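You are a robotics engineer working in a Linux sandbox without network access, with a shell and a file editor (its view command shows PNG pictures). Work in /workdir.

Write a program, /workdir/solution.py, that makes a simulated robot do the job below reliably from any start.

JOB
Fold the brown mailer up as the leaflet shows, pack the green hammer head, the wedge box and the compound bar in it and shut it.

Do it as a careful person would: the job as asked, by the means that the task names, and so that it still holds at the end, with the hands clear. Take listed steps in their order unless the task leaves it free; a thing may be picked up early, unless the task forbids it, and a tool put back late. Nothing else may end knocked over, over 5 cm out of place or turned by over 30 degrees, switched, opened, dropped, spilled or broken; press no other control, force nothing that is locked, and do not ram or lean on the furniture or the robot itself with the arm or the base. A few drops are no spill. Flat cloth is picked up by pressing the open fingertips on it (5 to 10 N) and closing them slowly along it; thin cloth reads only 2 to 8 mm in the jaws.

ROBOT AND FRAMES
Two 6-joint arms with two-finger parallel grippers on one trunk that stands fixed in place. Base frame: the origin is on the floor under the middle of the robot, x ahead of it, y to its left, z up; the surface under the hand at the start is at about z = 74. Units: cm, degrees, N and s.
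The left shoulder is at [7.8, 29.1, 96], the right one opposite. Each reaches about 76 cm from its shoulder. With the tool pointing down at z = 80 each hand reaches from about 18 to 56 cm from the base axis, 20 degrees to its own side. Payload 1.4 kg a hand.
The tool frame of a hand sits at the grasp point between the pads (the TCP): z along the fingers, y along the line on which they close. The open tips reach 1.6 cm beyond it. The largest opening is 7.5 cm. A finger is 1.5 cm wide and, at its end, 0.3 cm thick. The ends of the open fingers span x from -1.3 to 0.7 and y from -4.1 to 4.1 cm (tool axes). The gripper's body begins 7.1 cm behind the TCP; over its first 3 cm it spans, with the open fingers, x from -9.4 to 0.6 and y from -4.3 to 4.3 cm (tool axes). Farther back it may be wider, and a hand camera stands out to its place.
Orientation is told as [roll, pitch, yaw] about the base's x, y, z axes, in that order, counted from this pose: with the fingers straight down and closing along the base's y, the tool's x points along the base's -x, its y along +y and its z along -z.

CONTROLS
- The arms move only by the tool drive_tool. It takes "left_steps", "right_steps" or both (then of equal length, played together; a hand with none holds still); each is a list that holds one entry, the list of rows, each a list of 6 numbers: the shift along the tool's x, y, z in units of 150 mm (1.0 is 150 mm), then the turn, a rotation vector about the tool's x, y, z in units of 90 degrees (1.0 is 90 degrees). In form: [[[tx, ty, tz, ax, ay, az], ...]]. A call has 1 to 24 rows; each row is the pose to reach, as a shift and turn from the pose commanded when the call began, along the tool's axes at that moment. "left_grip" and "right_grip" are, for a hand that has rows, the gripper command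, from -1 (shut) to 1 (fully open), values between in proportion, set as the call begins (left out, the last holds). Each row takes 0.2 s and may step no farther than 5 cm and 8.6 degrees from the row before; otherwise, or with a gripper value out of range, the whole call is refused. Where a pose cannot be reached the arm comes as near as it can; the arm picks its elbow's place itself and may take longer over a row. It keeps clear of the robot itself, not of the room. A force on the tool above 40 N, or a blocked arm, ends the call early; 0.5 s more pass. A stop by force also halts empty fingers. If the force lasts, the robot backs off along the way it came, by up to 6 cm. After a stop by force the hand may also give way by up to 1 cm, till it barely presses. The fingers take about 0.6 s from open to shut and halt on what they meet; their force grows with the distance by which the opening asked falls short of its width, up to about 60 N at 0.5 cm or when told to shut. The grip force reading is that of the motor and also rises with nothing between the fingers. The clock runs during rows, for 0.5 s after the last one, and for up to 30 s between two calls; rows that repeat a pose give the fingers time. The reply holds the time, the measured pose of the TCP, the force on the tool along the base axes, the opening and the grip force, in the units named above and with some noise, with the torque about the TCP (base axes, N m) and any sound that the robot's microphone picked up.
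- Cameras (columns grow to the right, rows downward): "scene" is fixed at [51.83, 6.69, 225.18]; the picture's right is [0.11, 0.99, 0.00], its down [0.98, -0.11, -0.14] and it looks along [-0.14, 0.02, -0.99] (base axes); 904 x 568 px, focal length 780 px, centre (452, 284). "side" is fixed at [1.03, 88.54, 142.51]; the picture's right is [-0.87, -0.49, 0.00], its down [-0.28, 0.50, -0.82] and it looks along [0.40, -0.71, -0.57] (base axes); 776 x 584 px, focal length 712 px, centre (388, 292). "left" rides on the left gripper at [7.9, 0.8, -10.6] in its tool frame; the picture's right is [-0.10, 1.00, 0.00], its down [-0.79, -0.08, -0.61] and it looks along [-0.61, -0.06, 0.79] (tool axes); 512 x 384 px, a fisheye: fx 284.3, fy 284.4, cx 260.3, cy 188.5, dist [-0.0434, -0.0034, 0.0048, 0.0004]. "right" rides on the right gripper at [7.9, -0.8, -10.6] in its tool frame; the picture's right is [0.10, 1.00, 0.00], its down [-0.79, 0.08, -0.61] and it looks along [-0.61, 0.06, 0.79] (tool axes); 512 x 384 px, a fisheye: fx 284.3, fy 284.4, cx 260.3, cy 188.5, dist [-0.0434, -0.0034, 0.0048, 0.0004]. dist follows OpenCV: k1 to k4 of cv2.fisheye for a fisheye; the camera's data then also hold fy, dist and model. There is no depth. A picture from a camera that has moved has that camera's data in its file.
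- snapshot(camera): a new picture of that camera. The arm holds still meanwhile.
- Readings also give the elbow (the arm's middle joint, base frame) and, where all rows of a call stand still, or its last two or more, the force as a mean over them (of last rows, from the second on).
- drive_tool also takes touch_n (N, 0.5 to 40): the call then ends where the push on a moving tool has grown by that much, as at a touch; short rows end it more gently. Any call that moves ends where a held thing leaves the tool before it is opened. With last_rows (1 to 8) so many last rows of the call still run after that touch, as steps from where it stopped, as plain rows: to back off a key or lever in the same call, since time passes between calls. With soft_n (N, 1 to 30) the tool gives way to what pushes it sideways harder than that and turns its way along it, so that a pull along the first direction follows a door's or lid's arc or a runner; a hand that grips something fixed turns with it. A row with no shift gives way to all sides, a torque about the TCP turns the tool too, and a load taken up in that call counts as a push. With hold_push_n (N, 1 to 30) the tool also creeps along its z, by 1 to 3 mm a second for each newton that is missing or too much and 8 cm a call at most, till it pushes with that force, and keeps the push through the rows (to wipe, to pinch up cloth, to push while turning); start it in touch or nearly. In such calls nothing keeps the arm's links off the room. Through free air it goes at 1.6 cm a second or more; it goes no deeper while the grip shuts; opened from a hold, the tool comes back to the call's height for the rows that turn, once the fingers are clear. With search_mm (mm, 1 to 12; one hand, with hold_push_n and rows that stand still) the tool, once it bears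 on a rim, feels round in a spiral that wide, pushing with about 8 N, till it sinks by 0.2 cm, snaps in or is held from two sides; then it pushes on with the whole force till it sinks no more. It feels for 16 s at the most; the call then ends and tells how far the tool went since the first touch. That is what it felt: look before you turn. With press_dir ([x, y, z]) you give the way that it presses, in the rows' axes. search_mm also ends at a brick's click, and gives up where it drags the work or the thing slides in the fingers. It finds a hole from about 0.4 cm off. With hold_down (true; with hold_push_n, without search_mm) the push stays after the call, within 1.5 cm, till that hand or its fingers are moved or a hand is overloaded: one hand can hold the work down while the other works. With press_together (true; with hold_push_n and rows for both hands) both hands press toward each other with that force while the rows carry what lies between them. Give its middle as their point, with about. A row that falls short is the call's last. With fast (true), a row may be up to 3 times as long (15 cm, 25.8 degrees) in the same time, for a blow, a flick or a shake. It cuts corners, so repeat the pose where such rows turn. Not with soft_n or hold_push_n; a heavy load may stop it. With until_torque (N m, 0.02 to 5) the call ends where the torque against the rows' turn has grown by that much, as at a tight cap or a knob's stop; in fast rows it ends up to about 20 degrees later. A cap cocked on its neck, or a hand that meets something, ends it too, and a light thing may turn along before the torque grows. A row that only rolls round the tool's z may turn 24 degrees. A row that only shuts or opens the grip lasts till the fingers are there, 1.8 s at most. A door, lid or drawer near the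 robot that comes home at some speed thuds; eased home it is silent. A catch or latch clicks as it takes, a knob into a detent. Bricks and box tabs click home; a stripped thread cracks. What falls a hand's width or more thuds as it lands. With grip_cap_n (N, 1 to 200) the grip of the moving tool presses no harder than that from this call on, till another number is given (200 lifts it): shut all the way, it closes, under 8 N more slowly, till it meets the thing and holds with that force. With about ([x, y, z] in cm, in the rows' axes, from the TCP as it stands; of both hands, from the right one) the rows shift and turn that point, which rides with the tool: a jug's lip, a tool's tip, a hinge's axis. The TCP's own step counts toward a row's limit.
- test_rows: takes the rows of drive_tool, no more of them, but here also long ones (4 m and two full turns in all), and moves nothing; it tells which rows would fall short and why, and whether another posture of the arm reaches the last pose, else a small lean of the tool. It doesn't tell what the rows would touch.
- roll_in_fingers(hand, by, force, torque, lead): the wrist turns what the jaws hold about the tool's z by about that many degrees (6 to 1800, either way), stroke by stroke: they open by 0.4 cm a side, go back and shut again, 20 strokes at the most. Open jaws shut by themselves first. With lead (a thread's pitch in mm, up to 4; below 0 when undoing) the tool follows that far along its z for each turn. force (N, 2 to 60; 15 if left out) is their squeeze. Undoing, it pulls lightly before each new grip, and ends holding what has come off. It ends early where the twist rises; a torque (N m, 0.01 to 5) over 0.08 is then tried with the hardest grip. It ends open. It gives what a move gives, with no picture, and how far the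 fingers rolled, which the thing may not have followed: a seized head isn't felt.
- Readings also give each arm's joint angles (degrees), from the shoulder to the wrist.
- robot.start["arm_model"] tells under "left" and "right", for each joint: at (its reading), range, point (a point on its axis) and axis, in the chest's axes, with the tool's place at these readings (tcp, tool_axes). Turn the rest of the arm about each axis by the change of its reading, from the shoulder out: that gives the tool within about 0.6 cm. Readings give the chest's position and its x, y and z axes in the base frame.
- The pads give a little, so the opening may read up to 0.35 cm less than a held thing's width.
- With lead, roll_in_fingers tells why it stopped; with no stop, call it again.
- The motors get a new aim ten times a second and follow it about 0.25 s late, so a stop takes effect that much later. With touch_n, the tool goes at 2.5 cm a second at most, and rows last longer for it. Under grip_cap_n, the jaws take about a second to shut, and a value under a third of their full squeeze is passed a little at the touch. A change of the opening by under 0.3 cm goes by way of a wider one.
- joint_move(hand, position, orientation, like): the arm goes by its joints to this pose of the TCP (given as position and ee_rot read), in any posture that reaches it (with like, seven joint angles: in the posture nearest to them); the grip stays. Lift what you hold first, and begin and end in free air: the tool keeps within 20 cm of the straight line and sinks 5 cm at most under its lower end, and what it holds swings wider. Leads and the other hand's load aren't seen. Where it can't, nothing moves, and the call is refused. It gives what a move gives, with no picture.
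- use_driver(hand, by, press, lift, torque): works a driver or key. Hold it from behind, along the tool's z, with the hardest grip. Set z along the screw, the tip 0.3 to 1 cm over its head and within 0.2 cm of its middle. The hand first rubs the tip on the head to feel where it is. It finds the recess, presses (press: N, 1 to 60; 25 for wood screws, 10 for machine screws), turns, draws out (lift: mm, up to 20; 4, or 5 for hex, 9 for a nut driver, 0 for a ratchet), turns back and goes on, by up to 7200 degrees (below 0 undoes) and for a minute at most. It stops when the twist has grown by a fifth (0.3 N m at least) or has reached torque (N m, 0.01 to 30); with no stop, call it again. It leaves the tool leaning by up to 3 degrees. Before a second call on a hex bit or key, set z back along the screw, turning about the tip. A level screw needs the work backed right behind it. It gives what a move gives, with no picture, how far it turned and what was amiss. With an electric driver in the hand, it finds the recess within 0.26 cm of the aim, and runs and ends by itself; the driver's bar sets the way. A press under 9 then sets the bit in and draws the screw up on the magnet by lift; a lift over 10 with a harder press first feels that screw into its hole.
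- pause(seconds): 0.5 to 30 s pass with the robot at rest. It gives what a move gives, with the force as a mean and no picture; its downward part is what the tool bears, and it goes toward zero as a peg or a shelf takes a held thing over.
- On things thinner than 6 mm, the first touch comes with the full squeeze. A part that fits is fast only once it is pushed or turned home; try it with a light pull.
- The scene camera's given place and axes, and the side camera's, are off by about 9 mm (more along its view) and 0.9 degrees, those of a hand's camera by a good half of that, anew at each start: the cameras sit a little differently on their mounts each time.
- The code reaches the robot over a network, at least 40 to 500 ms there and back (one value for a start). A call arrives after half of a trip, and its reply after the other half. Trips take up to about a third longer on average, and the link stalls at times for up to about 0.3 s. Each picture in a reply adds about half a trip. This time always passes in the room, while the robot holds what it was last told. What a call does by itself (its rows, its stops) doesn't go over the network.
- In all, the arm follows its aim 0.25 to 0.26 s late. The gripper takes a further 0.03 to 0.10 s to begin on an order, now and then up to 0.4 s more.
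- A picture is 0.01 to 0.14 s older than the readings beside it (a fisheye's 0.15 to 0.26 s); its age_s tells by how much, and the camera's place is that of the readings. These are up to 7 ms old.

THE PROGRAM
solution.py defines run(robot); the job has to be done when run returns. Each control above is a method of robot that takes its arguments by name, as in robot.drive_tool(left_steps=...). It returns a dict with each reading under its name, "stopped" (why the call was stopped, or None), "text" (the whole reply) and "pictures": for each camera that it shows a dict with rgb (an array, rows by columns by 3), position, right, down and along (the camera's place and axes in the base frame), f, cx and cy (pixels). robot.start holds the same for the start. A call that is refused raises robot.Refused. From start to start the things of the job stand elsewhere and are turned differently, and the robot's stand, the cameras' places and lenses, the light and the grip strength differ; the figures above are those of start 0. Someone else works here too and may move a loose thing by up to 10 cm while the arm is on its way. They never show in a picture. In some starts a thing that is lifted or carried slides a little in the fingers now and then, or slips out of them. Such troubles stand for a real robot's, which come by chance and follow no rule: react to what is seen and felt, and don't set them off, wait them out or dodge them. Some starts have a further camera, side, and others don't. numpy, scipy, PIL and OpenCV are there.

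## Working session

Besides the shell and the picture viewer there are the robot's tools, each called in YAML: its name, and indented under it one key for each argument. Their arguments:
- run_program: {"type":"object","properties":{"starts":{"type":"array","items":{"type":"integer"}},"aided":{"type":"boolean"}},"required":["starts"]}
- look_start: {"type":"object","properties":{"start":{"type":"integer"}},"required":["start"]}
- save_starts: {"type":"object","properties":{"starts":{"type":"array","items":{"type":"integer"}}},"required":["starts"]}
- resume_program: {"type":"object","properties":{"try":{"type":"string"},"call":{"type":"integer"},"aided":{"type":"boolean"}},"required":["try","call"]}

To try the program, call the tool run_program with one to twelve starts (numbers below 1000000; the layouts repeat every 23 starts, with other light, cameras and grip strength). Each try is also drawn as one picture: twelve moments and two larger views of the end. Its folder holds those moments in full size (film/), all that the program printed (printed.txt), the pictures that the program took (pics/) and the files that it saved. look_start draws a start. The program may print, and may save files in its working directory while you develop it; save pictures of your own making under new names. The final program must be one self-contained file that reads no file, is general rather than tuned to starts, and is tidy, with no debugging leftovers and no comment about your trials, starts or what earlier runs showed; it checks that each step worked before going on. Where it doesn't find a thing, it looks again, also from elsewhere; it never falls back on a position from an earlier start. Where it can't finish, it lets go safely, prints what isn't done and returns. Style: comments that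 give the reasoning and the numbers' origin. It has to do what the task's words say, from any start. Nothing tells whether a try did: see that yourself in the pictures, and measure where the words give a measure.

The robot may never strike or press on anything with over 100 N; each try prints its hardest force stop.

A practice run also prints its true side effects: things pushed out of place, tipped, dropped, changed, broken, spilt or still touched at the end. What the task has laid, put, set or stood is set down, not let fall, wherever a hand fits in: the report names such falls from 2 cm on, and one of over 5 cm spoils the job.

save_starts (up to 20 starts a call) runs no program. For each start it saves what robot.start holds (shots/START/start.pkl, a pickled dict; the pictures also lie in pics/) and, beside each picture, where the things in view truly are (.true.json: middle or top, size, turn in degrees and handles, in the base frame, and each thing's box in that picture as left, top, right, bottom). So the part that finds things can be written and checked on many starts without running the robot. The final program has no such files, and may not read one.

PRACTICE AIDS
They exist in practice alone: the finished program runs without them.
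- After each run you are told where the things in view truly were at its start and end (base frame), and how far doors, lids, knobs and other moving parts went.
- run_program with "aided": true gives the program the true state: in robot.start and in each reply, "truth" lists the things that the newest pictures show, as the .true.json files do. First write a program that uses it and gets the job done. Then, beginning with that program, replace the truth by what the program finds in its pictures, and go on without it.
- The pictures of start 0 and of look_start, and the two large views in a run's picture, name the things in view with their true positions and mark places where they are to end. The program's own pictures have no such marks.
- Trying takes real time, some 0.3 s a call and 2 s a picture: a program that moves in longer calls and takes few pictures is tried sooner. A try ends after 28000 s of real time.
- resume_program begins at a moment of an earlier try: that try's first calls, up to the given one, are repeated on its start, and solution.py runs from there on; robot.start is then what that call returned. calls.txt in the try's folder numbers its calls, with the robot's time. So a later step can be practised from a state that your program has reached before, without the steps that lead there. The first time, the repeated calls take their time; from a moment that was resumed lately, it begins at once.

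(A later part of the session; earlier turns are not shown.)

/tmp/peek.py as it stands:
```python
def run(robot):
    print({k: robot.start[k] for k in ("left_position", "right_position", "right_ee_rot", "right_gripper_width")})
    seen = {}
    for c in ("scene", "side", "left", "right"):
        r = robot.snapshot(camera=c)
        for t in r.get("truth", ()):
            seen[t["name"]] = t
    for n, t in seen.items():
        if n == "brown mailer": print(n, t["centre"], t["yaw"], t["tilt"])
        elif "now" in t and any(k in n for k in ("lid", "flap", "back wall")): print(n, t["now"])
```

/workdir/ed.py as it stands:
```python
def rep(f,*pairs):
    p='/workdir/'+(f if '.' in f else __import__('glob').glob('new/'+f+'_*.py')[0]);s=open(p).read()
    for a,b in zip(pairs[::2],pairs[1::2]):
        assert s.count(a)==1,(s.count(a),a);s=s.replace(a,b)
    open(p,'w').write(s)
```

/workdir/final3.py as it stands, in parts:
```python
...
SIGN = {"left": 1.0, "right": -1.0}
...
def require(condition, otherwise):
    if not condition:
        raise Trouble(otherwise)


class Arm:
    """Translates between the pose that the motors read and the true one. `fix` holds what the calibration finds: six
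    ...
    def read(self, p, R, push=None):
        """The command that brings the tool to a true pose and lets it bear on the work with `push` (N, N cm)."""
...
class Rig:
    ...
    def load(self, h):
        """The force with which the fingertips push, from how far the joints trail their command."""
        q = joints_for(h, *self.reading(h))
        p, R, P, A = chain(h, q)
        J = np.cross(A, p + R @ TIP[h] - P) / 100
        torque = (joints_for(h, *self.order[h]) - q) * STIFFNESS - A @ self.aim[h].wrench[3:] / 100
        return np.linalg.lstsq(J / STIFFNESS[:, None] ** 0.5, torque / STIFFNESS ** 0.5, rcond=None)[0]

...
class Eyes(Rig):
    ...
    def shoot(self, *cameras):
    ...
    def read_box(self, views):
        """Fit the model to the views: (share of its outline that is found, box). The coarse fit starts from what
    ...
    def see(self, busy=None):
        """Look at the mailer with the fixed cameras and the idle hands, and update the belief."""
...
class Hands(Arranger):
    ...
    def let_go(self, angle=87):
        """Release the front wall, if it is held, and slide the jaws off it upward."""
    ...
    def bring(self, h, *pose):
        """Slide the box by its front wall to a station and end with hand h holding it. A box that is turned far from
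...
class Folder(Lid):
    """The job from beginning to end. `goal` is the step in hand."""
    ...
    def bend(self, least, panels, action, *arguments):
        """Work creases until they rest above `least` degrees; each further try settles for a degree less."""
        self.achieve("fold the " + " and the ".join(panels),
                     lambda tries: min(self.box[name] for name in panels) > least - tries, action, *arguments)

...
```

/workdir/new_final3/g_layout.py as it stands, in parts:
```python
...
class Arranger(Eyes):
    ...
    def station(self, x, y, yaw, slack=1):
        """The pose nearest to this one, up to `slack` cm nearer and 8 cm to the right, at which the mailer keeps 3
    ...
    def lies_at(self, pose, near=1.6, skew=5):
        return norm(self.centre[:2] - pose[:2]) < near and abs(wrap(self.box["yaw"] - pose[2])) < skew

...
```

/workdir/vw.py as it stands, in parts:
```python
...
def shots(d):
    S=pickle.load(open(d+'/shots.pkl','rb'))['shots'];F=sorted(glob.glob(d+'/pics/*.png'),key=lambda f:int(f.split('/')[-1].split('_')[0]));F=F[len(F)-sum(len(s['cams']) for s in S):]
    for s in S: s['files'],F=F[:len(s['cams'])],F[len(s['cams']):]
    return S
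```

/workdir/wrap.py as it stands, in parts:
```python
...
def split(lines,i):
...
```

```bash
cd /workdir && sed -n 1,175p new/e_view.py
```

```text
# ---- Pictures --------------------------------------------------------------------------------------------------------

# The bench as a grid of 1 cm cells, somewhat wider than the arms reach.
XS, YS = np.arange(-5.0, 95), np.arange(-75.0, 76)
Match = namedtuple("Match", "panel point pixel normal offset quality outer")


class View:
    """A picture with its camera. Colours are log ratios, which do not depend on the light's strength: `warm` is red
    over blue (card 0.65, the bench about 0) and `green` is green over the other two. `card` grades each pixel from 0
    to 1 as card, and `clear` is 0 where an arm is in the way. `cast` is the camera's colour cast."""

    def __init__(self, name, picture, cast):
        self.name, self.cast = name, cast
        self.given = np.array(picture["position"]), np.stack([picture[k] for k in ("right", "down", "along")], 1)
        self.place, self.axes = self.given
        self.focus = vec(picture["f"], picture.get("fy", picture["f"]))
        self.middle = vec(picture["cx"], picture["cy"])
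        self.angles = np.linspace(0, 1.45, 1500)
        self.radii = np.tan(self.angles)
        if picture.get("model") == "fisheye":
            self.radii = self.angles * np.polyval([*picture["dist"][::-1], 1], self.angles ** 2)
        red, green, blue = np.log(cv2.GaussianBlur(np.float32(picture["rgb"]), (0, 0), 0.7) + 4).transpose(2, 0, 1)
        self.warm = red - blue - np.float32(cast[0])
        self.green = green - (red + blue) / 2 - np.float32(cast[1])
        self.light = (red + green) / 2
        self.card = np.clip(self.warm / 0.4 - 0.35, 0, 1) * (self.green < 0.3) * (self.light > np.log(14))
        self.clear = np.ones_like(self.card)

    def project(self, points):
        d = (points - self.place) @ self.axes
        off = np.hypot(d[..., 0], d[..., 1]) + 1e-9
        radius = np.interp(np.arctan2(off, d[..., 2]), self.angles, self.radii)
        return self.middle + self.focus * d[..., :2] * (radius / off)[..., None]

    def rays(self, pixels):
        d = (pixels - self.middle) / self.focus
        radius = norm(d, axis=1) + 1e-9
        angle = np.interp(radius, self.radii, self.angles)
        return np.c_[d * (np.sin(angle) / radius)[:, None], np.cos(angle)] @ self.axes.T

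    def hide(self, balls):
        """Mask the arms, with a margin of a tenth and 3 pixels."""
        ahead = (balls[:, :3] - self.place) @ self.axes[:, 2]
        far = norm(balls[:, :3] - self.place, axis=1)
        seen = (far > balls[:, 3] + 2.5) & (ahead > 0.15 * far)
        sizes = self.focus[0] * 1.1 * (balls[seen, 3] + 0.15) / far[seen] + 3
        for centre, size in zip(self.project(balls[seen, :3]), sizes):
            cv2.circle(self.clear, centre.round().astype(int).tolist(), int(size), 0, -1)

    @cached_property
    def vote(self):
        """1 for card, -1 for anything else, 0 where an arm hides the place."""
        return np.where(self.card > 0.7, 1, -self.clear).astype(np.float32)

    def patches(self, centre):
        """Rays 0.75 cm apart on and round the card near `centre` (the blank reaches 32 cm from it), each with
        whether it sees card and how bright that is."""
        step = 0.75 * self.focus[0] / norm(centre - self.place)
        pixels = np.stack(np.meshgrid(*(np.arange(1, size - 1, step) for size in self.card.shape[::-1])), -1)
        vote = sample(self.vote, pixels)
        pixels = pixels[ndimage.binary_dilation(vote > 0, iterations=5) & (abs(vote) > 0.3)]
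        pixels = pixels[norm(np.cross(self.rays(pixels), centre + 5 * UP - self.place), axis=1) < 38]
        return self.place, self.rays(pixels), sample(self.vote, pixels) > 0, sample(self.light, pixels)

    def match(self, box, reach):
        """Find the model's edges in the picture, within `reach` pixels across each edge."""
        R, t = frames(box)
        # Keep edge points that are in sight and border on the background (outer) or on a panel that is lit
        # differently because it stands at an angle (inner). The visible border is half the card's thickness out.
        points, face = posed(box), R[EDGE_PANEL, :, 2]
        out = np.einsum("nij,nj->ni", R[EDGE_PANEL], EDGE_OUT)
        far = norm(points - self.place, axis=1)[:, None]
        across = np.cross(np.cross(out, face), (points - self.place) / far)
        broadside = norm(across, axis=1)
        across *= (np.sign((across * out).sum(1)) / (broadside + 1e-9))[:, None]
        skin = CARD / 2 * np.sign((across * face).sum(1))[:, None]
        rim, size = points + skin * face, far / self.focus[0]
        hidden = first_hit(R, t, self.place, (points - self.place) / far)[1] < far[:, 0] - 0.25
        behind, depth = first_hit(R, t, self.place, (rim + 2.5 * size * across - self.place) / far)
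        outer = np.isinf(depth) & np.isinf(first_hit(R, t, self.place, rim + 5 * size * across - self.place)[1])
        inner = np.isfinite(depth) & (abs((R[behind, :, 2] * face).sum(1)) < 0.9) & (depth > far[:, 0] - 2)
        pixel = self.project(rim)
        normal = self.project(rim + size * across) - pixel
        normal /= norm(normal, axis=1)[:, None] + 1e-9
        keep = ~hidden & (outer | inner) & (broadside > 0.3) & (abs(sample(self.vote, pixel + 3 * normal)) > 0.01)
        pixel, normal, outer = pixel[keep], normal[keep], outer[keep]

        # Along each normal take the sharpest step, in card colour or in brightness, with a liking for near ones; a
        # parabola through the peak gives the fraction of a pixel.
        steps = np.arange(-reach - 4, reach + 5)
        line = pixel[:, None] + steps[:, None] * normal[:, None]
        card, light, clear = (sample(image, line) for image in (self.card, self.light, self.clear))
        slope = np.where(outer[:, None], card[:, 2:-4] - card[:, 4:-2], abs(light[:, 2:-4] - light[:, 4:-2]) * 4)
        before, peak, after = slope[:, :-2], slope[:, 1:-1], slope[:, 2:]
        right = card[:, 2:-6] * np.where(outer[:, None], (1 - card[:, 7:-1]) * clear[:, 7:-1], card[:, 7:-1])
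        quality = right * np.clip(peak / 0.4, 0, 1) ** 2 * (peak >= before) * (peak > after)
        best = np.arange(len(pixel)), (quality * np.exp(-(steps[4:-4] / reach) ** 2)).argmax(1)
        offset = steps[4:-4] + np.clip((after - before) / (4 * peak - 2 * before - 2 * after + 1e-6), -0.5, 0.5)
        return Match(EDGE_PANEL[keep], (EDGE_POINT + skin * UP)[keep], pixel + offset[best][:, None] * normal,
                     normal, offset[best], quality[best], outer)

    def misfit(self, box, match):
        """By how many pixels the edges of `box` miss the matched ones."""
        return ((self.project(posed(box, match.panel, match.point)) - match.pixel) * match.normal).sum(1)


def sample(image, pixels):
    return ndimage.map_coordinates(image, np.moveaxis(pixels, -1, 0)[::-1], order=1)


def grid(xs, ys, height=0):
    return np.stack(np.broadcast_arrays(xs[:, None], ys, TABLE + height), -1)


def bench_cast(name, picture):
    """A camera's colour cast (warm, green), taken from the blue-grey bench: that is the coolest thing in reach of the
    arms, once the black grippers are left out."""
    view = View(name, picture, (0, 0))
    pixels = view.project(grid(np.arange(22.0, 62), np.arange(-45.0, 46)))
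    warm, green, light = (sample(image, pixels) for image in (view.warm, view.green, view.light))
    lit = light > np.percentile(light, 80) - 1.2
    bench = lit & (warm < np.percentile(warm[lit], 5) + 0.1)
    return vec(np.median(warm[bench]), np.median(green[bench]))


def search(vote, xs, ys, shape, radius, rim, yaws):
    """The best (score, x, y, yaw) for a shape on a map of votes: votes inside it count for it, and those within
    `rim` cm round it against it. A perfect fit scores about 1."""
    step = xs[1] - xs[0]
    span, border = np.arange(-int(radius / step), int(radius / step) + 1) * step, 2 * round(rim / step) + 1
    found = []
    for yaw in yaws:
        u, v, _ = np.moveaxis(grid(span, span) @ turn(UP, yaw), -1, 0)
        inside = np.float32(shape(u, v))
        pattern = 2 * inside - cv2.dilate(inside, cv2.getStructuringElement(cv2.MORPH_ELLIPSE, (border, border)))
        score = cv2.filter2D(np.float32(vote), -1, pattern / (pattern * inside).sum(), borderType=cv2.BORDER_CONSTANT)
        i, j = np.unravel_index(score.argmax(), score.shape)
        found.append((score[i, j], xs[i], ys[j], float(yaw)))
    return max(found)


def search_blank(views, yaws):
    """Where the flat blank lies, to the nearest cell: (score, box)."""
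    vote = sum(sample(view.vote, view.project(grid(XS, YS))) for view in views) / len(views)
    score, x, y, yaw = search(vote, XS, YS, lambda u, v: panel_at(u, v) < 255, 34, 2, yaws)
    return score, {**FLAT, "x": x, "y": y, "yaw": yaw}


def search_thing(views, thing, xs, ys, free):
    """Where a thing lies on the free part of the bench: (score, x, y, yaw). Its footprint is where its colour shows
    both at its top's height and at its foot's, which takes the side faces of slanted views away."""

    def shape(u, v):
        return np.clip(np.minimum(thing.length / 2 - abs(u), thing.width / 2 - abs(v)) / 0.6 + 0.5, 0, 1)

    def layer(view, height):
        pixels = view.project(grid(xs, ys, height))
        warm, green, light, clear = (sample(image, pixels) for image in (view.warm, view.green, view.light, view.clear))
        # Brightness counts against the 4 cm around; gaps of up to 1.3 cm (print, the hammer's eye) are closed.
        around, weight = (cv2.GaussianBlur(image, (0, 0), 4 / step) for image in (light * clear, clear))
        tint = np.float32(thing.tint(warm, green, light - around / (weight + 1e-6)))
        tint = ndimage.grey_closing(tint, round(1.3 / step)) * (clear > 0.01)
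        # No view stretches the thing to four times its area, so a solid patch that large (the leaflet) is dropped.
        pieces = ndimage.label(ndimage.binary_opening(tint == 1, iterations=2))[0]
        area = np.bincount(pieces[pieces > 0], minlength=1)[pieces] * step ** 2
        return tint * (area < 4 * thing.length * thing.width), clear

    votes, seen, step = 0, 0.08, xs[1] - xs[0]
    for view in views:
        vote, clear = np.minimum(layer(view, thing.foot), layer(view, thing.height))
        # The steeper a camera looks down on a place, the more its vote counts.
        weight = clear * (view.place[2] - TABLE) / norm(grid(xs, ys) - view.place, axis=2)
```

```bash
cd /workdir && sed -n 176,242p new/e_view.py; sed -n 60,66p new/f_eyes.py; sed -n 130,146p new/h_fold.py; grep -n "def park" -A16 new/*.py | cut -d- -f3- ; ls *.py | tr '\n' ' '
```

```text
        votes, seen = votes + weight * vote, seen + weight
    vote = votes / seen * sample(free, (grid(xs, ys) - (XS[0], YS[0], 0))[..., 1::-1])
    return search(cv2.GaussianBlur(vote, (0, 0), 1), xs, ys, shape, 6, 1, range(0, 180, 3))


def blotches(patches, box):
    """How badly a box explains the patches: rays that disagree about card or no card, plus those whose brightness
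    differs from the rest of their panel, since a flat panel is lit evenly."""
    R, t = frames(box)
    total = 0
    for eye, rays, card, light in patches:
        panel, far = first_hit(R, t, eye, rays)
        both = card & np.isfinite(far)
        panel, light = panel[both], light[both]
        shade = np.bincount(panel, light, len(R)) / (np.bincount(panel, None, len(R)) + 1e-9)
        total += (card != np.isfinite(far)).sum() + 0.7 * np.minimum(((light - shade[panel]) / 0.35) ** 2, 1).sum()
    return total


def fit_panels(patches, box, expected, loose, unsure):
    """A coarse fit with a wide reach: (cost, box). The pose and the `loose` creases walk downhill in ever finer
    steps, and the `unsure` ones are tried over their whole range. A small price per degree keeps a crease that no
    camera sees where it is expected."""

    def cost(trial):
        return blotches(patches, trial) + sum(min(abs(trial[k] - expected[k]) / (2 if k in unsure else 1), 25)
                                              for k in loose)

    def vary(key, values):
        nonlocal box, least
        better = False
        for trial in [{**box, key: value} for value in values]:
            if (value := cost(trial)) < least:
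                box, least, better = trial, value, True
        return better

    least = cost(box)
    for scale, nudged, swept in ((2, [], []), (0.5, [], unsure), (0.7, loose, unsure), (0.25, loose, [])):
        steps = {**POSE, **dict.fromkeys(nudged, 8)}
        while any([vary(k, box[k] + vec(-scale, scale) * steps[k]) for k in steps]):
            pass
        for key in swept:
            vary(key, np.arange(0.0, 121, 12))
    return least, box


def fit_edges(views, box, doubt, reaches=(6, 4, 3)):
    """A fine fit to the edges by robust least squares. `doubt` names the free quantities and how far each may be
    off; the edges are matched anew for each of the narrowing `reaches`."""
    keys, scale, expected = list(doubt), np.array(list(doubt.values()), float), box
    for reach in reaches:
        matches = [view.match(box, reach) for view in views]

        def misfit(trial):
            return np.concatenate([view.misfit(trial, match) for view, match in zip(views, matches)])

        error = misfit(box)
        trust = np.concatenate([m.quality * np.where(m.outer, 1, 0.3) for m in matches])
        J = np.stack([(misfit({**box, k: box[k] + 0.01 * doubt[k]}) - error) / 0.01 for k in keys], 1)
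        strain = np.array([box[k] - expected[k] for k in keys]) / scale
        change = np.zeros(len(keys))
        for width in reach * vec(0.6, 0.4, 0.3, 0.25, 0.25):
            # Neighbouring edge points err together, so five of them count as one.
            weight = 0.2 * trust / (1 + ((error + J @ change) / width) ** 2) ** 2
            change = -np.linalg.solve(J.T * weight @ J + np.eye(len(keys)), J.T * weight @ error + strain)
        box = {**box, **{k: box[k] + d for k, d in zip(keys, change * scale)}}
    return box
        for view in views:
            self.locate(view)
            view.hide(np.vstack([self.balls(h) for h in SIGN]))
        return views

    def park(self, *hands):
        """Take hands up and to their sides, from where their cameras see the middle of the bench."""
        self.held = turn(UP, -self.box["yaw"]) @ (self.centre - p), self.box["yaw"] - heading(R[:, 1])

    def follow(self):
        """Let the belief go along with the holding hand, which gives way when the other one pushes."""
        if self.held:
            (offset, twist), (p, R) = self.held, self.tip(self.pincher)
            yaw = wrap(heading(R[:, 1]) + twist)
            self.box.update(zip(POSE, [*(p + turn(UP, yaw) @ offset)[:2], yaw]))


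class Walls(Hands):
    """Erects the tray: front wall, back wall, ears and sides.

    A crease yields at about 38 N cm along the box and 21 N cm across it; the forces below are these moments over the
    finger's lever. It also springs back: bent to 90 degrees it rests at 45, bent to 140 at about 75, and it takes
    170 to rest at 90. So each crease is bent as far beyond square as there is room for."""

new/f_eyes.py:65:    def park(self, *hands):
        """Take hands up and to their sides, from where their cameras see the middle of the bench."""
        for h in hands:
            way = Way(vec(34, 30 * SIGN[h], 96), mirrored(h, grip(30, 14)))
            if norm(self.aim[h].place - way.place) > 0.1:
                self.jump(h, way)

    def glance(self, h, x, y, z, *lean):
        """A list with the hand's view from another place (y counts to the hand's own side), if it gets there."""
        views = []
        with suppress(Trouble):
            self.jump(h, Way(vec(x, y * SIGN[h], z), mirrored(h, grip(*lean))))
            views = self.shoot(h)
        self.park(h)
        return views

    def balance(self, view, box):
cal1.py cal2.py cal3.py cal4.py cand.py dev2.py doc.py dry.py dry2.py e4.py ed.py ev.py fake.py fin.py final1.py final2.py final3.py fit.py ft.py kin2.py lg.py load.py mf.py mk.py mk0.py mont.py mp.py noside.py ov.py plan.py q1.py q10.py q11.py q2.py q3.py q4.py q5.py q6.py q7.py q8.py q9.py rv.py show.py sm.py solution.py t.py t2.py t3.py t4.py tools.py tr.py twin.py vw.py wrap.py 
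```

```bash
cd /workdir && cat > /tmp/re713.py <<'E'
import sys, glob, json, pickle, zlib, numpy as np
from PIL import Image
src=''.join(open(f).read() for f in sorted(glob.glob('new/[a-y]_*.py')))
exec(src)
np.set_printoptions(precision=1, suppress=True, legacy='1.25')
Folder.note=lambda s,*a: None
S=pickle.load(open('runs/109_start713/shots.pkl','rb')); log=pickle.load(open('runs/109_start713/log.pkl','rb'))
def state(tag):
    n,t,z=[s for s in S['states'] if s[1].startswith(tag)][-1]
    d=Folder.__new__(Folder); d.__dict__.update(pickle.loads(zlib.decompress(z))); d.arm={h:Arm(h) for h in SIGN}
    for h in SIGN: d.arm[h].fix=d.fix[h]
    d.last=[r for _,_,r in log[:n] if 'left_position' in r][-1]
    return d
def pic(n, run='runs/107_start713'):
    f=glob.glob(run+'/pics/%03d_*.png'%n)[0]; p=json.load(open(f[:-3]+'json')); p['rgb']=np.asarray(Image.open(f).convert('RGB')); return f.split('_')[-1][:-4],p
class Fake:
    def __init__(s, ns): s.p=dict(pic(n) for n in ns)
    def snapshot(s, camera): return {'text':'','pictures':{camera:s.p[camera]}}
show=lambda b:{k:round(float(b[k]),1) for k in ('x','y','yaw','front','back','lid','flap','left wing','right wing')}
if __name__=='__main__':
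    d=state('shut'); print(show(d.box), d.fast.keys())
    sh=[s for s in S['shots'] if s.get('used')][-2]; print(sh['tag'], show(sh['box']), sh['unsure'])
    d.robot=Fake((622,623,624)); views=d.shoot('scene','left','right')
    for dx in (0,1,2,3,4):
        d.box={**sh['box'],'x':37.7+dx,'y':0.1,'yaw':-91}; d.unsure=sh['unsure']
        share,box=d.read_box(views); print(dx,round(share,2),show(box))
E
python3 /tmp/re713.py
```

```text
{'x': 38.4, 'y': -0.7, 'yaw': -89.7, 'front': 85.6, 'back': 85.1, 'lid': -0.3, 'flap': 39.7, 'left wing': 93.1, 'right wing': 93.8} dict_keys(['lid', 'right wall', 'right rim', 'right liner', 'right front ear', 'right back ear', 'left wall', 'left rim', 'left liner', 'left front ear', 'left back ear'])
achieve/achieve/see/see {'x': 38.3, 'y': -0.7, 'yaw': -89.8, 'front': 85.6, 'back': 88.5, 'lid': 0.1, 'flap': 38.0, 'left wing': 93.3, 'right wing': 93.7} {'front': 85.85376637228362, 'flap': 0.01813768086997648}
0 0.96 {'x': 38.5, 'y': -0.4, 'yaw': -89.3, 'front': 85.5, 'back': 85.2, 'lid': -0.1, 'flap': 38.7, 'left wing': 93.0, 'right wing': 93.4}
1 0.96 {'x': 38.5, 'y': -0.4, 'yaw': -89.4, 'front': 85.5, 'back': 85.2, 'lid': -0.1, 'flap': 38.2, 'left wing': 93.0, 'right wing': 93.4}
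2 0.96 {'x': 38.5, 'y': -0.4, 'yaw': -89.4, 'front': 85.5, 'back': 85.2, 'lid': -0.1, 'flap': 38.3, 'left wing': 93.0, 'right wing': 91.7}
3 0.95 {'x': 38.5, 'y': -0.5, 'yaw': -89.3, 'front': 85.5, 'back': 85.3, 'lid': -0.2, 'flap': 39.4, 'left wing': 93.0, 'right wing': 93.4}
4 0.95 {'x': 38.5, 'y': -0.4, 'yaw': -89.3, 'front': 85.5, 'back': 85.2, 'lid': -0.1, 'flap': 39.1, 'left wing': 91.2, 'right wing': 91.6}
```

```bash
cd /workdir && sed -i 's|^    seen = {}|    print([l for l in robot.start["text"].split("\\n") if not l.startswith(("left_","chest"))])\n    seen = {}|' /tmp/peek.py && cp /tmp/peek.py solution.py
```

```text
(no output)
```

resume_program:
  try: "107_start713"
  call: 599
  aided: true

```text
start 713: the program ran to its end; ended at 721 s after 4 calls; force stops 0; side effects: post box flap is still touched; picture: runs/111_start713/film.png
truly, at the start (base frame, cm): brown mailer middle [31.3, 12.7, 74.1], turned -129.0 degrees; green hammer head middle [29.9, 43.0, 75.1], turned 113.0 degrees; brown mailer inside top [31.7, 12.5, 74.3], turned -129.0 degrees; wedge box middle [34.5, -12.6, 74.9], turned -58.0 degrees; compound bar middle [36.4, -35.3, 74.9], turned -57.0 degrees; brown mailer right lid wing middle [38.7, -8.3, 74.1], turned to 0.0 degrees (shut 90.0, open 0.0); brown mailer right back ear middle [30.6, -3.1, 74.1], turned to 0.0 degrees (shut 90.0, open 0.0); brown mailer right wall top middle [20.4, -0.8, 74.1], turned to 0.0 degrees (shut 90.0, open 0.0); brown mailer right inner wall middle [18.1, -3.6, 74.1], turned to 0.0 degrees (shut 90.0, open 0.0); brown mailer front wall middle [24.0, 18.7, 74.1], turned to 0.0 degrees (shut 90.0, open 0.0); brown mailer right outer wall middle [22.7, 2.0,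 74.1], turned to 0.0 degrees (shut 90.0, open 0.0); brown mailer lid middle [46.0, 0.9, 74.1], turned to -0.0 degrees (shut 90.0, open 0.0); brown mailer back wall middle [38.8, 6.7, 74.1], turned to -0.0 degrees (shut 90.0, open 0.0); brown mailer left front ear middle [32.1, 28.5, 74.1], turned to -0.0 degrees (shut 90.0, open 0.0); brown mailer left outer wall middle [39.9, 23.4, 74.1], turned to 0.0 degrees (shut 90.0, open 0.0); brown mailer right front ear middle [16.0, 8.7, 74.1], turned to -0.0 degrees (shut 90.0, open 0.0)
truly, at the end (base frame, cm): brown mailer middle [38.8, 0.1, 74.1], turned -88.0 degrees; brown mailer inside top [39.2, 0.1, 74.3], turned -88.0 degrees; wedge box middle [39.0, 0.2, 75.2], turned -178.0 degrees; compound bar middle [39.5, -4.5, 75.2], turned 3.0 degrees; brown mailer tuck flap middle [38.3, 0.1, 90.8], turned to 98.2 degrees (shut 90.0, open 0.0); brown mailer lid middle [42.9, 0.2, 86.5], turned to 17.3 degrees (shut 90.0, open 0.0); brown mailer left lid wing middle [40.2, 9.4, 85.8], turned to 90.1 degrees (shut 90.0, open 0.0); brown mailer left wall top middle [38.5, 10.1, 80.9], turned to 81.7 degrees (shut 90.0, open 0.0); brown mailer left inner wall middle [38.5, 9.7, 77.6], turned to 97.6 degrees (shut 90.0, open 0.0); brown mailer left outer wall middle [38.5, 10.5, 77.5], turned to 89.6 degrees (shut 90.0, open 0.0); brown mailer right lid wing middle [40.8, -9.0, 85.8], turned to 90.2 degrees (shut 90.0, open 0.0); brown mailer back wall middle [44.9, 0.3, 77.5], turned to 91.1 degrees (shut 90.0, open 0.0); brown mailer left front ear middle [34.9, 10.0, 77.5], turned to 89.5 degrees (shut 90.0, open 0.0); brown mailer right wall top middle [39.1, -9.9, 80.9], turned to 81.7 degrees (shut 90.0, open 0.0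); brown mailer front wall middle [32.4, -0.1, 77.5], turned to 86.7 degrees (shut 90.0, open 0.0); brown mailer right inner wall middle [39.1, -9.5, 77.6], turned to 97.6 degrees (shut 90.0, open 0.0)
truly, parts that move: brown mailer right lid wing turns from 90 (shut) to 0 (open) degrees: 0 at the start, 0 to 171.1 on the way, 90.2 at the end; brown mailer right back ear turns from 90 (shut) to 0 (open) degrees: 0 at the start, -8.8 to 141.7 on the way, 89.5 at the end; brown mailer right wall top turns from 90 (shut) to 0 (open) degrees: 0 at the start, -0.1 to 99.2 on the way, 81.7 at the end; brown mailer right inner wall turns from 90 (shut) to 0 (open) degrees: 0 at the start, 0 to 100 on the way, 97.6 at the end; brown mailer front wall turns from 90 (shut) to 0 (open) degrees: 0 at the start, 0 to 139.5 on the way, 86.7 at the end; brown mailer right outer wall turns from 90 (shut) to 0 (open) degrees: 0 at the start, 0 to 90.4 on the way, 89.6 at the end; brown mailer lid turns from 90 (shut) to 0 (open) degrees: -0 at the start, -2.7 to 18.1 on the way, 17.3 at the end; brown mailer back wall turns from 90 (shut) to 0 (open) degrees: -0 at the start, -0.1 to 140.7 on the way, 91.1 at the end
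{'left_position': [47.46, 8.92, 81.38], 'right_position': [39.94, 0.38, 90.8], 'right_ee_rot': [19.0, -30.2, 82.4], 'right_gripper_width': 7.24}
['clock: 719.8', 'right_position: [39.94, 0.38, 90.8]', 'right_ee_rot: [19.0, -30.2, 82.4]', 'right_ft_force: [4.4, 2.3, 3.3]', 'right_moment: [0.01, 0.19, -0.03]', 'right_gripper_width: 7.24', 'right_grip_force: 1.1', 'right_joint angles: [33.4, 44.8, 0.0, 60.6, 69.9, 55.1, -52.6]', 'right_elbow: [23.1, -18.37, 114.42]', "right joints allow a turn about the tool's z of: [180.0, -60.0]"]
brown mailer [38.8, 0.1, 74.1] -88.0 0
brown mailer tuck flap 98.2
brown mailer lid 17.3
brown mailer left lid wing 90.1
brown mailer right lid wing 90.2
brown mailer back wall 91.1
```

resume_program:
  try: "107_start713"
  call: 602
  aided: true

```text
start 713: the program ran to its end; ended at 725 s after 4 calls; force stops 0; side effects: post box lid is still touched; post box flap is still touched; picture: runs/112_start713/film.png
truly, at the start (base frame, cm): brown mailer middle [31.3, 12.7, 74.1], turned -129.0 degrees; green hammer head middle [29.9, 43.0, 75.1], turned 113.0 degrees; brown mailer inside top [31.7, 12.5, 74.3], turned -129.0 degrees; wedge box middle [34.5, -12.6, 74.9], turned -58.0 degrees; compound bar middle [36.4, -35.3, 74.9], turned -57.0 degrees; brown mailer right lid wing middle [38.7, -8.3, 74.1], turned to 0.0 degrees (shut 90.0, open 0.0); brown mailer right back ear middle [30.6, -3.1, 74.1], turned to 0.0 degrees (shut 90.0, open 0.0); brown mailer right wall top middle [20.4, -0.8, 74.1], turned to 0.0 degrees (shut 90.0, open 0.0); brown mailer right inner wall middle [18.1, -3.6, 74.1], turned to 0.0 degrees (shut 90.0, open 0.0); brown mailer front wall middle [24.0, 18.7, 74.1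], turned to 0.0 degrees (shut 90.0, open 0.0); brown mailer right outer wall middle [22.7, 2.0, 74.1], turned to 0.0 degrees (shut 90.0, open 0.0); brown mailer lid middle [46.0, 0.9, 74.1], turned to -0.0 degrees (shut 90.0, open 0.0); brown mailer back wall middle [38.8, 6.7, 74.1], turned to -0.0 degrees (shut 90.0, open 0.0); brown mailer left front ear middle [32.1, 28.5, 74.1], turned to -0.0 degrees (shut 90.0, open 0.0); brown mailer left outer wall middle [39.9, 23.4, 74.1], turned to 0.0 degrees (shut 90.0, open 0.0); brown mailer right front ear middle [16.0, 8.7, 74.1], turned to -0.0 degrees (shut 90.0, open 0.0)
truly, at the end (base frame, cm): brown mailer middle [38.3, 0.0, 74.1], turned -90.0 degrees; green hammer head middle [37.3, 4.9, 75.4], turned 90.0 degrees; brown mailer inside top [38.7, 0.0, 74.3], turned -90.0 degrees; wedge box middle [38.5, 0.2, 75.2], turned -179.0 degrees; compound bar middle [39.0, -4.6, 75.2], turned 2.0 degrees; brown mailer tuck flap middle [37.9, 0.0, 89.8], turned to 116.6 degrees (shut 90.0, open 0.0); brown mailer lid middle [42.1, 0.0, 86.4], turned to 20.1 degrees (shut 90.0, open 0.0); brown mailer back wall middle [44.4, 0.1, 77.5], turned to 91.1 degrees (shut 90.0, open 0.0); brown mailer right lid wing middle [39.8, -9.2, 85.6], turned to 90.1 degrees (shut 90.0, open 0.0); brown mailer left inner wall middle [38.3, 9.7, 77.6], turned to 97.6 degrees (shut 90.0, open 0.0); brown mailer left wall top middle [38.3, 10.1, 80.9], turned to 81.7 degrees (shut 90.0, open 0.0); brown mailer left lid wing middle [39.7, 9.2, 85.6], turned to 90.0 degrees (shut 90.0, open 0.0); brown mailer left outer wall middle [38.3, 10.4, 77.5], turned to 89.6 degrees (shut 90.0, open 0.0); brown mailer right wall top middle [38.3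, -10.0, 80.9], turned to 81.7 degrees (shut 90.0, open 0.0); brown mailer left front ear middle [34.7, 10.0, 77.5], turned to 89.5 degrees (shut 90.0, open 0.0); brown mailer front wall middle [31.9, 0.0, 77.5], turned to 86.7 degrees (shut 90.0, open 0.0)
truly, parts that move: brown mailer right lid wing turns from 90 (shut) to 0 (open) degrees: 0 at the start, 0 to 90.2 on the way, 90.1 at the end; brown mailer right back ear turns from 90 (shut) to 0 (open) degrees: 0 at the start, 0 to 0 on the way, 0 at the end; brown mailer right wall top turns from 90 (shut) to 0 (open) degrees: 0 at the start, 0 to 81.7 on the way, 81.7 at the end; brown mailer right inner wall turns from 90 (shut) to 0 (open) degrees: 0 at the start, 0 to 97.6 on the way, 97.6 at the end; brown mailer front wall turns from 90 (shut) to 0 (open) degrees: 0 at the start, 0 to 86.7 on the way, 86.7 at the end; brown mailer right outer wall turns from 90 (shut) to 0 (open) degrees: 0 at the start, 0 to 0 on the way, 0 at the end; brown mailer lid turns from 90 (shut) to 0 (open) degrees: -0 at the start, -0 to 20.9 on the way, 20.1 at the end; brown mailer back wall turns from 90 (shut) to 0 (open) degrees: -0 at the start, -0 to 91.1 on the way, 91.1 at the end
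{'left_position': [46.16, 5.03, 79.91], 'right_position': [38.94, 0.47, 90.02], 'right_ee_rot': [8.5, -27.6, 87.8], 'right_gripper_width': 5.93}
['clock: 724.4', 'right_position: [38.94, 0.47, 90.02]', 'right_ee_rot: [8.5, -27.6, 87.8]', 'right_ft_force: [1.0, -0.1, 2.0]', 'right_moment: [0.01, 0.05, -0.04]', 'right_gripper_width: 5.93', 'right_grip_force: 1.6', 'right_joint angles: [37.1, 36.6, 0.0, 74.7, 57.4, 63.4, -50.1]', 'right_elbow: [20.0, -19.07, 116.92]', "right joints allow a turn about the tool's z of: [170.0, -60.0]"]
brown mailer [38.3, 0.0, 74.1] -90.0 0
brown mailer tuck flap 116.6
brown mailer lid 20.1
brown mailer back wall 91.1
brown mailer right lid wing 90.1
brown mailer left lid wing 90.0
```

```bash
cd /workdir && cp final3.py solution.py; python3 - <<'E'
import glob,cv2,numpy as np
rows=[]
for r in ('111','112','108'):
    ims=[cv2.imread(sorted(glob.glob(f'runs/{r}_start713/pics/*_{c}.png'))[-1]) for c in ('left','right')]
    rows.append(np.hstack([((im/255)**.6*255).astype(np.uint8) for im in ims]))
cv2.imwrite('v/a.png',np.vstack(rows))
E
```

```text
(no output)
```

View /workdir/v/a.png

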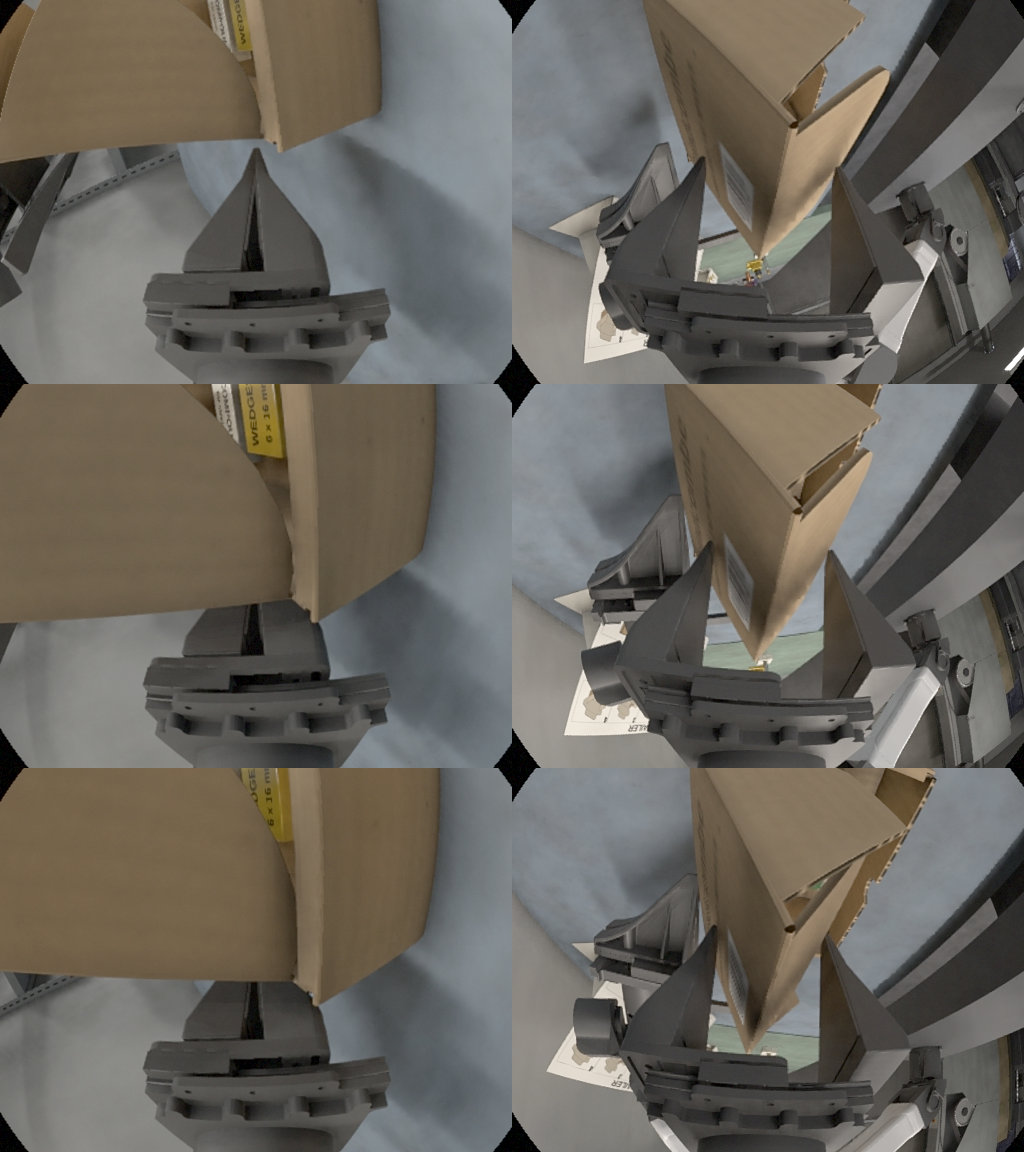

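```bash
cd /workdir && cp /tmp/peek.py solution.py
```

```text
(no output)
```

resume_program:
  try: "107_start713"
  call: 609
  aided: true

```text
start 713: the program ran to its end; ended at 734 s after 4 calls; force stops 0; side effects: post box lid is still touched; post box flap is still touched; picture: runs/113_start713/film.png
truly, at the start (base frame, cm): brown mailer middle [31.3, 12.7, 74.1], turned -129.0 degrees; green hammer head middle [29.9, 43.0, 75.1], turned 113.0 degrees; brown mailer inside top [31.7, 12.5, 74.3], turned -129.0 degrees; wedge box middle [34.5, -12.6, 74.9], turned -58.0 degrees; compound bar middle [36.4, -35.3, 74.9], turned -57.0 degrees; brown mailer right lid wing middle [38.7, -8.3, 74.1], turned to 0.0 degrees (shut 90.0, open 0.0); brown mailer right back ear middle [30.6, -3.1, 74.1], turned to 0.0 degrees (shut 90.0, open 0.0); brown mailer right wall top middle [20.4, -0.8, 74.1], turned to 0.0 degrees (shut 90.0, open 0.0); brown mailer right inner wall middle [18.1, -3.6, 74.1], turned to 0.0 degrees (shut 90.0, open 0.0); brown mailer front wall middle [24.0, 18.7, 74.1], turned to 0.0 degrees (shut 90.0, open 0.0); brown mailer right outer wall middle [22.7, 2.0, 74.1], turned to 0.0 degrees (shut 90.0, open 0.0); brown mailer lid middle [46.0, 0.9, 74.1], turned to -0.0 degrees (shut 90.0, open 0.0); brown mailer back wall middle [38.8, 6.7, 74.1], turned to -0.0 degrees (shut 90.0, open 0.0); brown mailer left front ear middle [32.1, 28.5, 74.1], turned to -0.0 degrees (shut 90.0, open 0.0); brown mailer left outer wall middle [39.9, 23.4, 74.1], turned to 0.0 degrees (shut 90.0, open 0.0); brown mailer right front ear middle [16.0, 8.7, 74.1], turned to -0.0 degrees (shut 90.0, open 0.0)
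truly, at the end (base frame, cm): brown mailer middle [37.5, 0.2, 74.1], turned -91.0 degrees; green hammer head middle [36.8, 5.1, 75.4], turned 88.0 degrees; brown mailer inside top [37.9, 0.2, 74.3], turned -91.0 degrees; wedge box middle [37.8, 0.4, 75.2], turned 179.0 degrees; compound bar middle [38.1, -4.5, 75.2], turned 0.0 degrees; brown mailer tuck flap middle [34.8, 0.3, 87.1], turned to 121.3 degrees (shut 90.0, open 0.0); brown mailer lid middle [39.6, 0.2, 85.4], turned to 39.4 degrees (shut 90.0, open 0.0); brown mailer back wall middle [43.5, 0.1, 77.5], turned to 91.2 degrees (shut 90.0, open 0.0); brown mailer right lid wing middle [37.4, -9.0, 83.8], turned to 90.1 degrees (shut 90.0, open 0.0); brown mailer left inner wall middle [37.7, 9.9, 77.6], turned to 97.6 degrees (shut 90.0, open 0.0); brown mailer left wall top middle [37.7, 10.2, 80.9], turned to 81.7 degrees (shut 90.0, open 0.0); brown mailer front wall middle [31.1, 0.4, 77.5], turned to 86.7 degrees (shut 90.0, open 0.0); brown mailer left lid wing middle [37.8, 9.4, 83.8], turned to 90.0 degrees (shut 90.0, open 0.0); brown mailer left outer wall middle [37.7, 10.6, 77.5], turned to 89.6 degrees (shut 90.0, open 0.0); brown mailer right wall top middle [37.2, -9.8, 80.9], turned to 81.7 degrees (shut 90.0, open 0.0); brown mailer right inner wall middle [37.3, -9.4, 77.6], turned to 97.6 degrees (shut 90.0, open 0.0)
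truly, parts that move: brown mailer right lid wing turns from 90 (shut) to 0 (open) degrees: 0 at the start, 0 to 90.1 on the way, 90.1 at the end; brown mailer right back ear turns from 90 (shut) to 0 (open) degrees: 0 at the start, 0 to 0 on the way, 0 at the end; brown mailer right wall top turns from 90 (shut) to 0 (open) degrees: 0 at the start, 0 to 81.7 on the way, 81.7 at the end; brown mailer right inner wall turns from 90 (shut) to 0 (open) degrees: 0 at the start, 0 to 97.6 on the way, 97.6 at the end; brown mailer front wall turns from 90 (shut) to 0 (open) degrees: 0 at the start, 0 to 86.7 on the way, 86.7 at the end; brown mailer right outer wall turns from 90 (shut) to 0 (open) degrees: 0 at the start, 0 to 0 on the way, 0 at the end; brown mailer lid turns from 90 (shut) to 0 (open) degrees: -0 at the start, -0 to 39.4 on the way, 39.4 at the end; brown mailer back wall turns from 90 (shut) to 0 (open) degrees: -0 at the start, -0 to 91.2 on the way, 91.2 at the end
{'left_position': [45.68, 4.86, 79.9], 'right_position': [35.08, 1.26, 86.99], 'right_ee_rot': [-33.2, -26.9, 104.3], 'right_gripper_width': 5.99}
['clock: 732.8', 'right_position: [35.08, 1.26, 86.99]', 'right_ee_rot: [-33.2, -26.9, 104.3]', 'right_ft_force: [2.3, -1.2, 6.7]', 'right_moment: [-0.04, -0.22, -0.12]', 'right_gripper_width: 5.99', 'right_grip_force: 4.7', 'right_joint angles: [52.0, 14.1, 0.0, 125.3, -1.1, 92.1, -44.9]', 'right_elbow: [11.1, -23.17, 121.32]', "right joints allow a turn about the tool's z of: [170.0, -70.0]"]
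brown mailer [37.5, 0.2, 74.1] -91.0 0
brown mailer tuck flap 121.3
brown mailer lid 39.4
brown mailer back wall 91.2
brown mailer right lid wing 90.1
brown mailer left lid wing 90.0
```

resume_program:
  try: "107_start713"
  call: 615
  aided: true

```text
start 713: the program ran to its end; ended at 742 s after 4 calls; force stops 0; side effects: post box lid is still touched; post box flap is still touched; picture: runs/114_start713/film.png
truly, at the start (base frame, cm): brown mailer middle [31.3, 12.7, 74.1], turned -129.0 degrees; green hammer head middle [29.9, 43.0, 75.1], turned 113.0 degrees; brown mailer inside top [31.7, 12.5, 74.3], turned -129.0 degrees; wedge box middle [34.5, -12.6, 74.9], turned -58.0 degrees; compound bar middle [36.4, -35.3, 74.9], turned -57.0 degrees; brown mailer right lid wing middle [38.7, -8.3, 74.1], turned to 0.0 degrees (shut 90.0, open 0.0); brown mailer right back ear middle [30.6, -3.1, 74.1], turned to 0.0 degrees (shut 90.0, open 0.0); brown mailer right wall top middle [20.4, -0.8, 74.1], turned to 0.0 degrees (shut 90.0, open 0.0); brown mailer right inner wall middle [18.1, -3.6, 74.1], turned to 0.0 degrees (shut 90.0, open 0.0); brown mailer front wall middle [24.0, 18.7, 74.1], turned to 0.0 degrees (shut 90.0, open 0.0); brown mailer right outer wall middle [22.7, 2.0, 74.1], turned to 0.0 degrees (shut 90.0, open 0.0); brown mailer lid middle [46.0, 0.9, 74.1], turned to -0.0 degrees (shut 90.0, open 0.0); brown mailer back wall middle [38.8, 6.7, 74.1], turned to -0.0 degrees (shut 90.0, open 0.0); brown mailer left front ear middle [32.1, 28.5, 74.1], turned to -0.0 degrees (shut 90.0, open 0.0); brown mailer left outer wall middle [39.9, 23.4, 74.1], turned to 0.0 degrees (shut 90.0, open 0.0);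 brown mailer right front ear middle [16.0, 8.7, 74.1], turned to -0.0 degrees (shut 90.0, open 0.0)
truly, at the end (base frame, cm): brown mailer middle [34.1, -0.2, 74.1], turned -91.0 degrees; green hammer head middle [33.3, 4.7, 75.4], turned 88.0 degrees; brown mailer inside top [34.5, -0.2, 74.3], turned -91.0 degrees; wedge box middle [34.4, -0.1, 75.2], turned 180.0 degrees; compound bar middle [34.7, -5.0, 75.2], turned 1.0 degrees; brown mailer tuck flap middle [35.7, -0.3, 91.9], turned to 98.2 degrees (shut 90.0, open 0.0); brown mailer lid middle [39.4, -0.3, 86.8], turned to 7.0 degrees (shut 90.0, open 0.0); brown mailer right lid wing middle [36.8, -9.5, 86.5], turned to 90.1 degrees (shut 90.0, open 0.0); brown mailer left lid wing middle [37.0, 8.9, 86.5], turned to 90.0 degrees (shut 90.0, open 0.0); brown mailer back wall middle [40.2, -0.3, 77.5], turned to 90.5 degrees (shut 90.0, open 0.0); brown mailer right wall top middle [34.0, -10.3, 80.9], turned to 81.9 degrees (shut 90.0, open 0.0); brown mailer left wall top middle [34.2, 9.8, 80.9], turned to 81.8 degrees (shut 90.0, open 0.0); brown mailer front wall middle [27.7, -0.2, 77.5], turned to 86.7 degrees (shut 90.0, open 0.0); brown mailer right inner wall middle [34.0, -9.9, 77.6], turned to 97.5 degrees (shut 90.0, open 0.0); brown mailer right back ear middle [37.3, -10.3, 77.3], turned to 89.6 degrees (shut 90.0, open 0.0); brown mailer right outer wall middle [33.9, -10.6, 77.5], turned to 89.6 degrees (shut 90.0, open 0.0)
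truly, parts that move: brown mailer right lid wing turns from 90 (shut) to 0 (open) degrees: 0 at the start, 0 to 90.1 on the way, 90.1 at the end; brown mailer right back ear turns from 90 (shut) to 0 (open) degrees: 0 at the start, 0 to 89.6 on the way, 89.6 at the end; brown mailer right wall top turns from 90 (shut) to 0 (open) degrees: 0 at the start, 0 to 81.9 on the way, 81.9 at the end; brown mailer right inner wall turns from 90 (shut) to 0 (open) degrees: 0 at the start, 0 to 97.6 on the way, 97.5 at the end; brown mailer front wall turns from 90 (shut) to 0 (open) degrees: 0 at the start, 0 to 86.7 on the way, 86.7 at the end; brown mailer right outer wall turns from 90 (shut) to 0 (open) degrees: 0 at the start, 0 to 89.6 on the way, 89.6 at the end; brown mailer lid turns from 90 (shut) to 0 (open) degrees: -0 at the start, -0 to 39.4 on the way, 7 at the end; brown mailer back wall turns from 90 (shut) to 0 (open) degrees: -0 at the start, -0 to 91.2 on the way, 90.5 at the end
{'left_position': [47.54, 20.56, 84.89], 'right_position': [35.47, 0.41, 89.24], 'right_ee_rot': [6.5, -25.0, 88.8], 'right_gripper_width': 7.52}
['clock: 741.4', 'right_position: [35.47, 0.41, 89.24]', 'right_ee_rot: [6.5, -25.0, 88.8]', 'right_ft_force: [0.3, -1.6, -1.4]', 'right_moment: [0.02, -0.17, -0.07]', 'right_gripper_width: 7.52', 'right_grip_force: 0.2', 'right_joint angles: [41.2, 30.3, 0.0, 86.0, 51.2, 67.2, -46.6]', 'right_elbow: [17.59, -20.0, 119.03]', "left joints allow a turn about the tool's z of: [100.0, -130.0]"]
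brown mailer [34.1, -0.2, 74.1] -91.0 0
brown mailer tuck flap 98.2
brown mailer lid 7.0
brown mailer right lid wing 90.1
brown mailer left lid wing 90.0
brown mailer back wall 90.5
```

```bash
cd /workdir && cp final3.py solution.py; python3 - <<'E'
import glob,cv2,numpy as np
rows=[]
for r in ('113','114'):
    ims=[cv2.imread(sorted(glob.glob(f'runs/{r}_start713/pics/*_{c}.png'))[-1]) for c in ('left','right')]
    rows.append(np.hstack([((im/255)**.6*255).astype(np.uint8) for im in ims]))
cv2.imwrite('v/a.png',np.vstack(rows))
E
```

```text
(no output)
```

View /workdir/v/a.png

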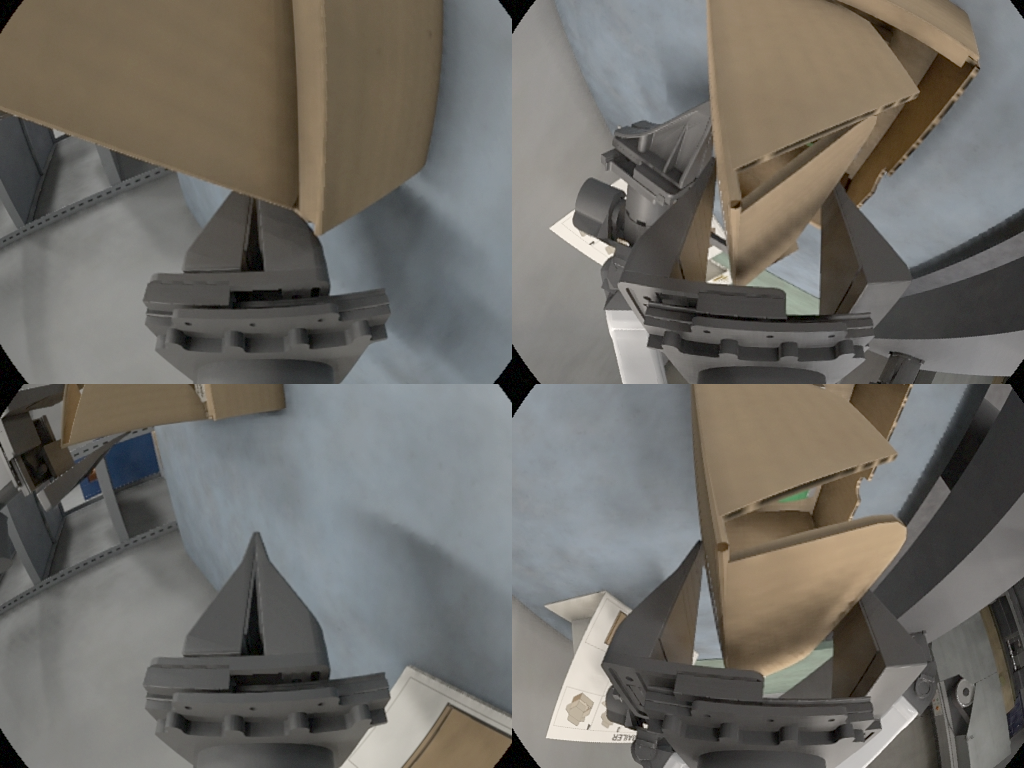

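```bash
cd /workdir && grep -n "def lies_at" -A6 new/g_layout.py; grep -n "def station" -A6 new/g_layout.py; cat > /tmp/e1.py <<'E'
from ed import rep
rep('h', '''                require(lid < 51 or felt > 32 and flap < 116, "a wing does not go in")
''', '''                # A free lid trails the aim by 3 to 7 degrees. With more, a wing has caught or the box is sliding.
                require(lid < 51 or felt > lid - 16 and flap < 116, "the lid does not come down")
''', '''            self.bend(29, ["flap"], self.bend_flap, "right")
        if self.pincher:
            self.let_go()
            self.see()
        self.goal = "shut the lid"
''', '''            self.bend(29, ["flap"], self.bend_flap, "right")
            self.goal = "shut the lid"
            # The left hand only gets behind the box near its station.
            if not self.lies_at(self.station(38, 0, -90), 2.5, 5):
                self.bring("left", 38, 0, -90)
        if self.pincher:
            self.let_go()
            self.see()
''')
E
PYTHONPATH=. python3 /tmp/e1.py && python3 mk.py Folder "peek2(d,'s1','s2','s4','s5'); d.forget(SIGN); d.expect({'back':91,'lid':91,'flap':88}); d.see(); d.achieve('shut the lid', lambda t: d.is_shut(), d.close)" 109_start713 597
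```

```text
287:    def lies_at(self, pose, near=1.6, skew=5):
288-        return norm(self.centre[:2] - pose[:2]) < near and abs(wrap(self.box["yaw"] - pose[2])) < skew
289-
290-    def lay_out(self, goal):
291-        """Slide the blank to a pose. Before each stroke choose the route that keeps best clear of obstacles and
292-        things: turning either way, directly or by way of a place nearer to the robot."""
293-
233:    def station(self, x, y, yaw, slack=1):
234-        """The pose nearest to this one, up to `slack` cm nearer and 8 cm to the right, at which the mailer keeps 3
235-        cm from obstacles."""
236-
237-        def worth(pose):
238-            return min(self.clearance(posed({**self.box, **dict(zip(POSE, pose))})),
239-                       3) - 0.3 * (x - pose[0]) - 0.1 * (y - pose[1])
```

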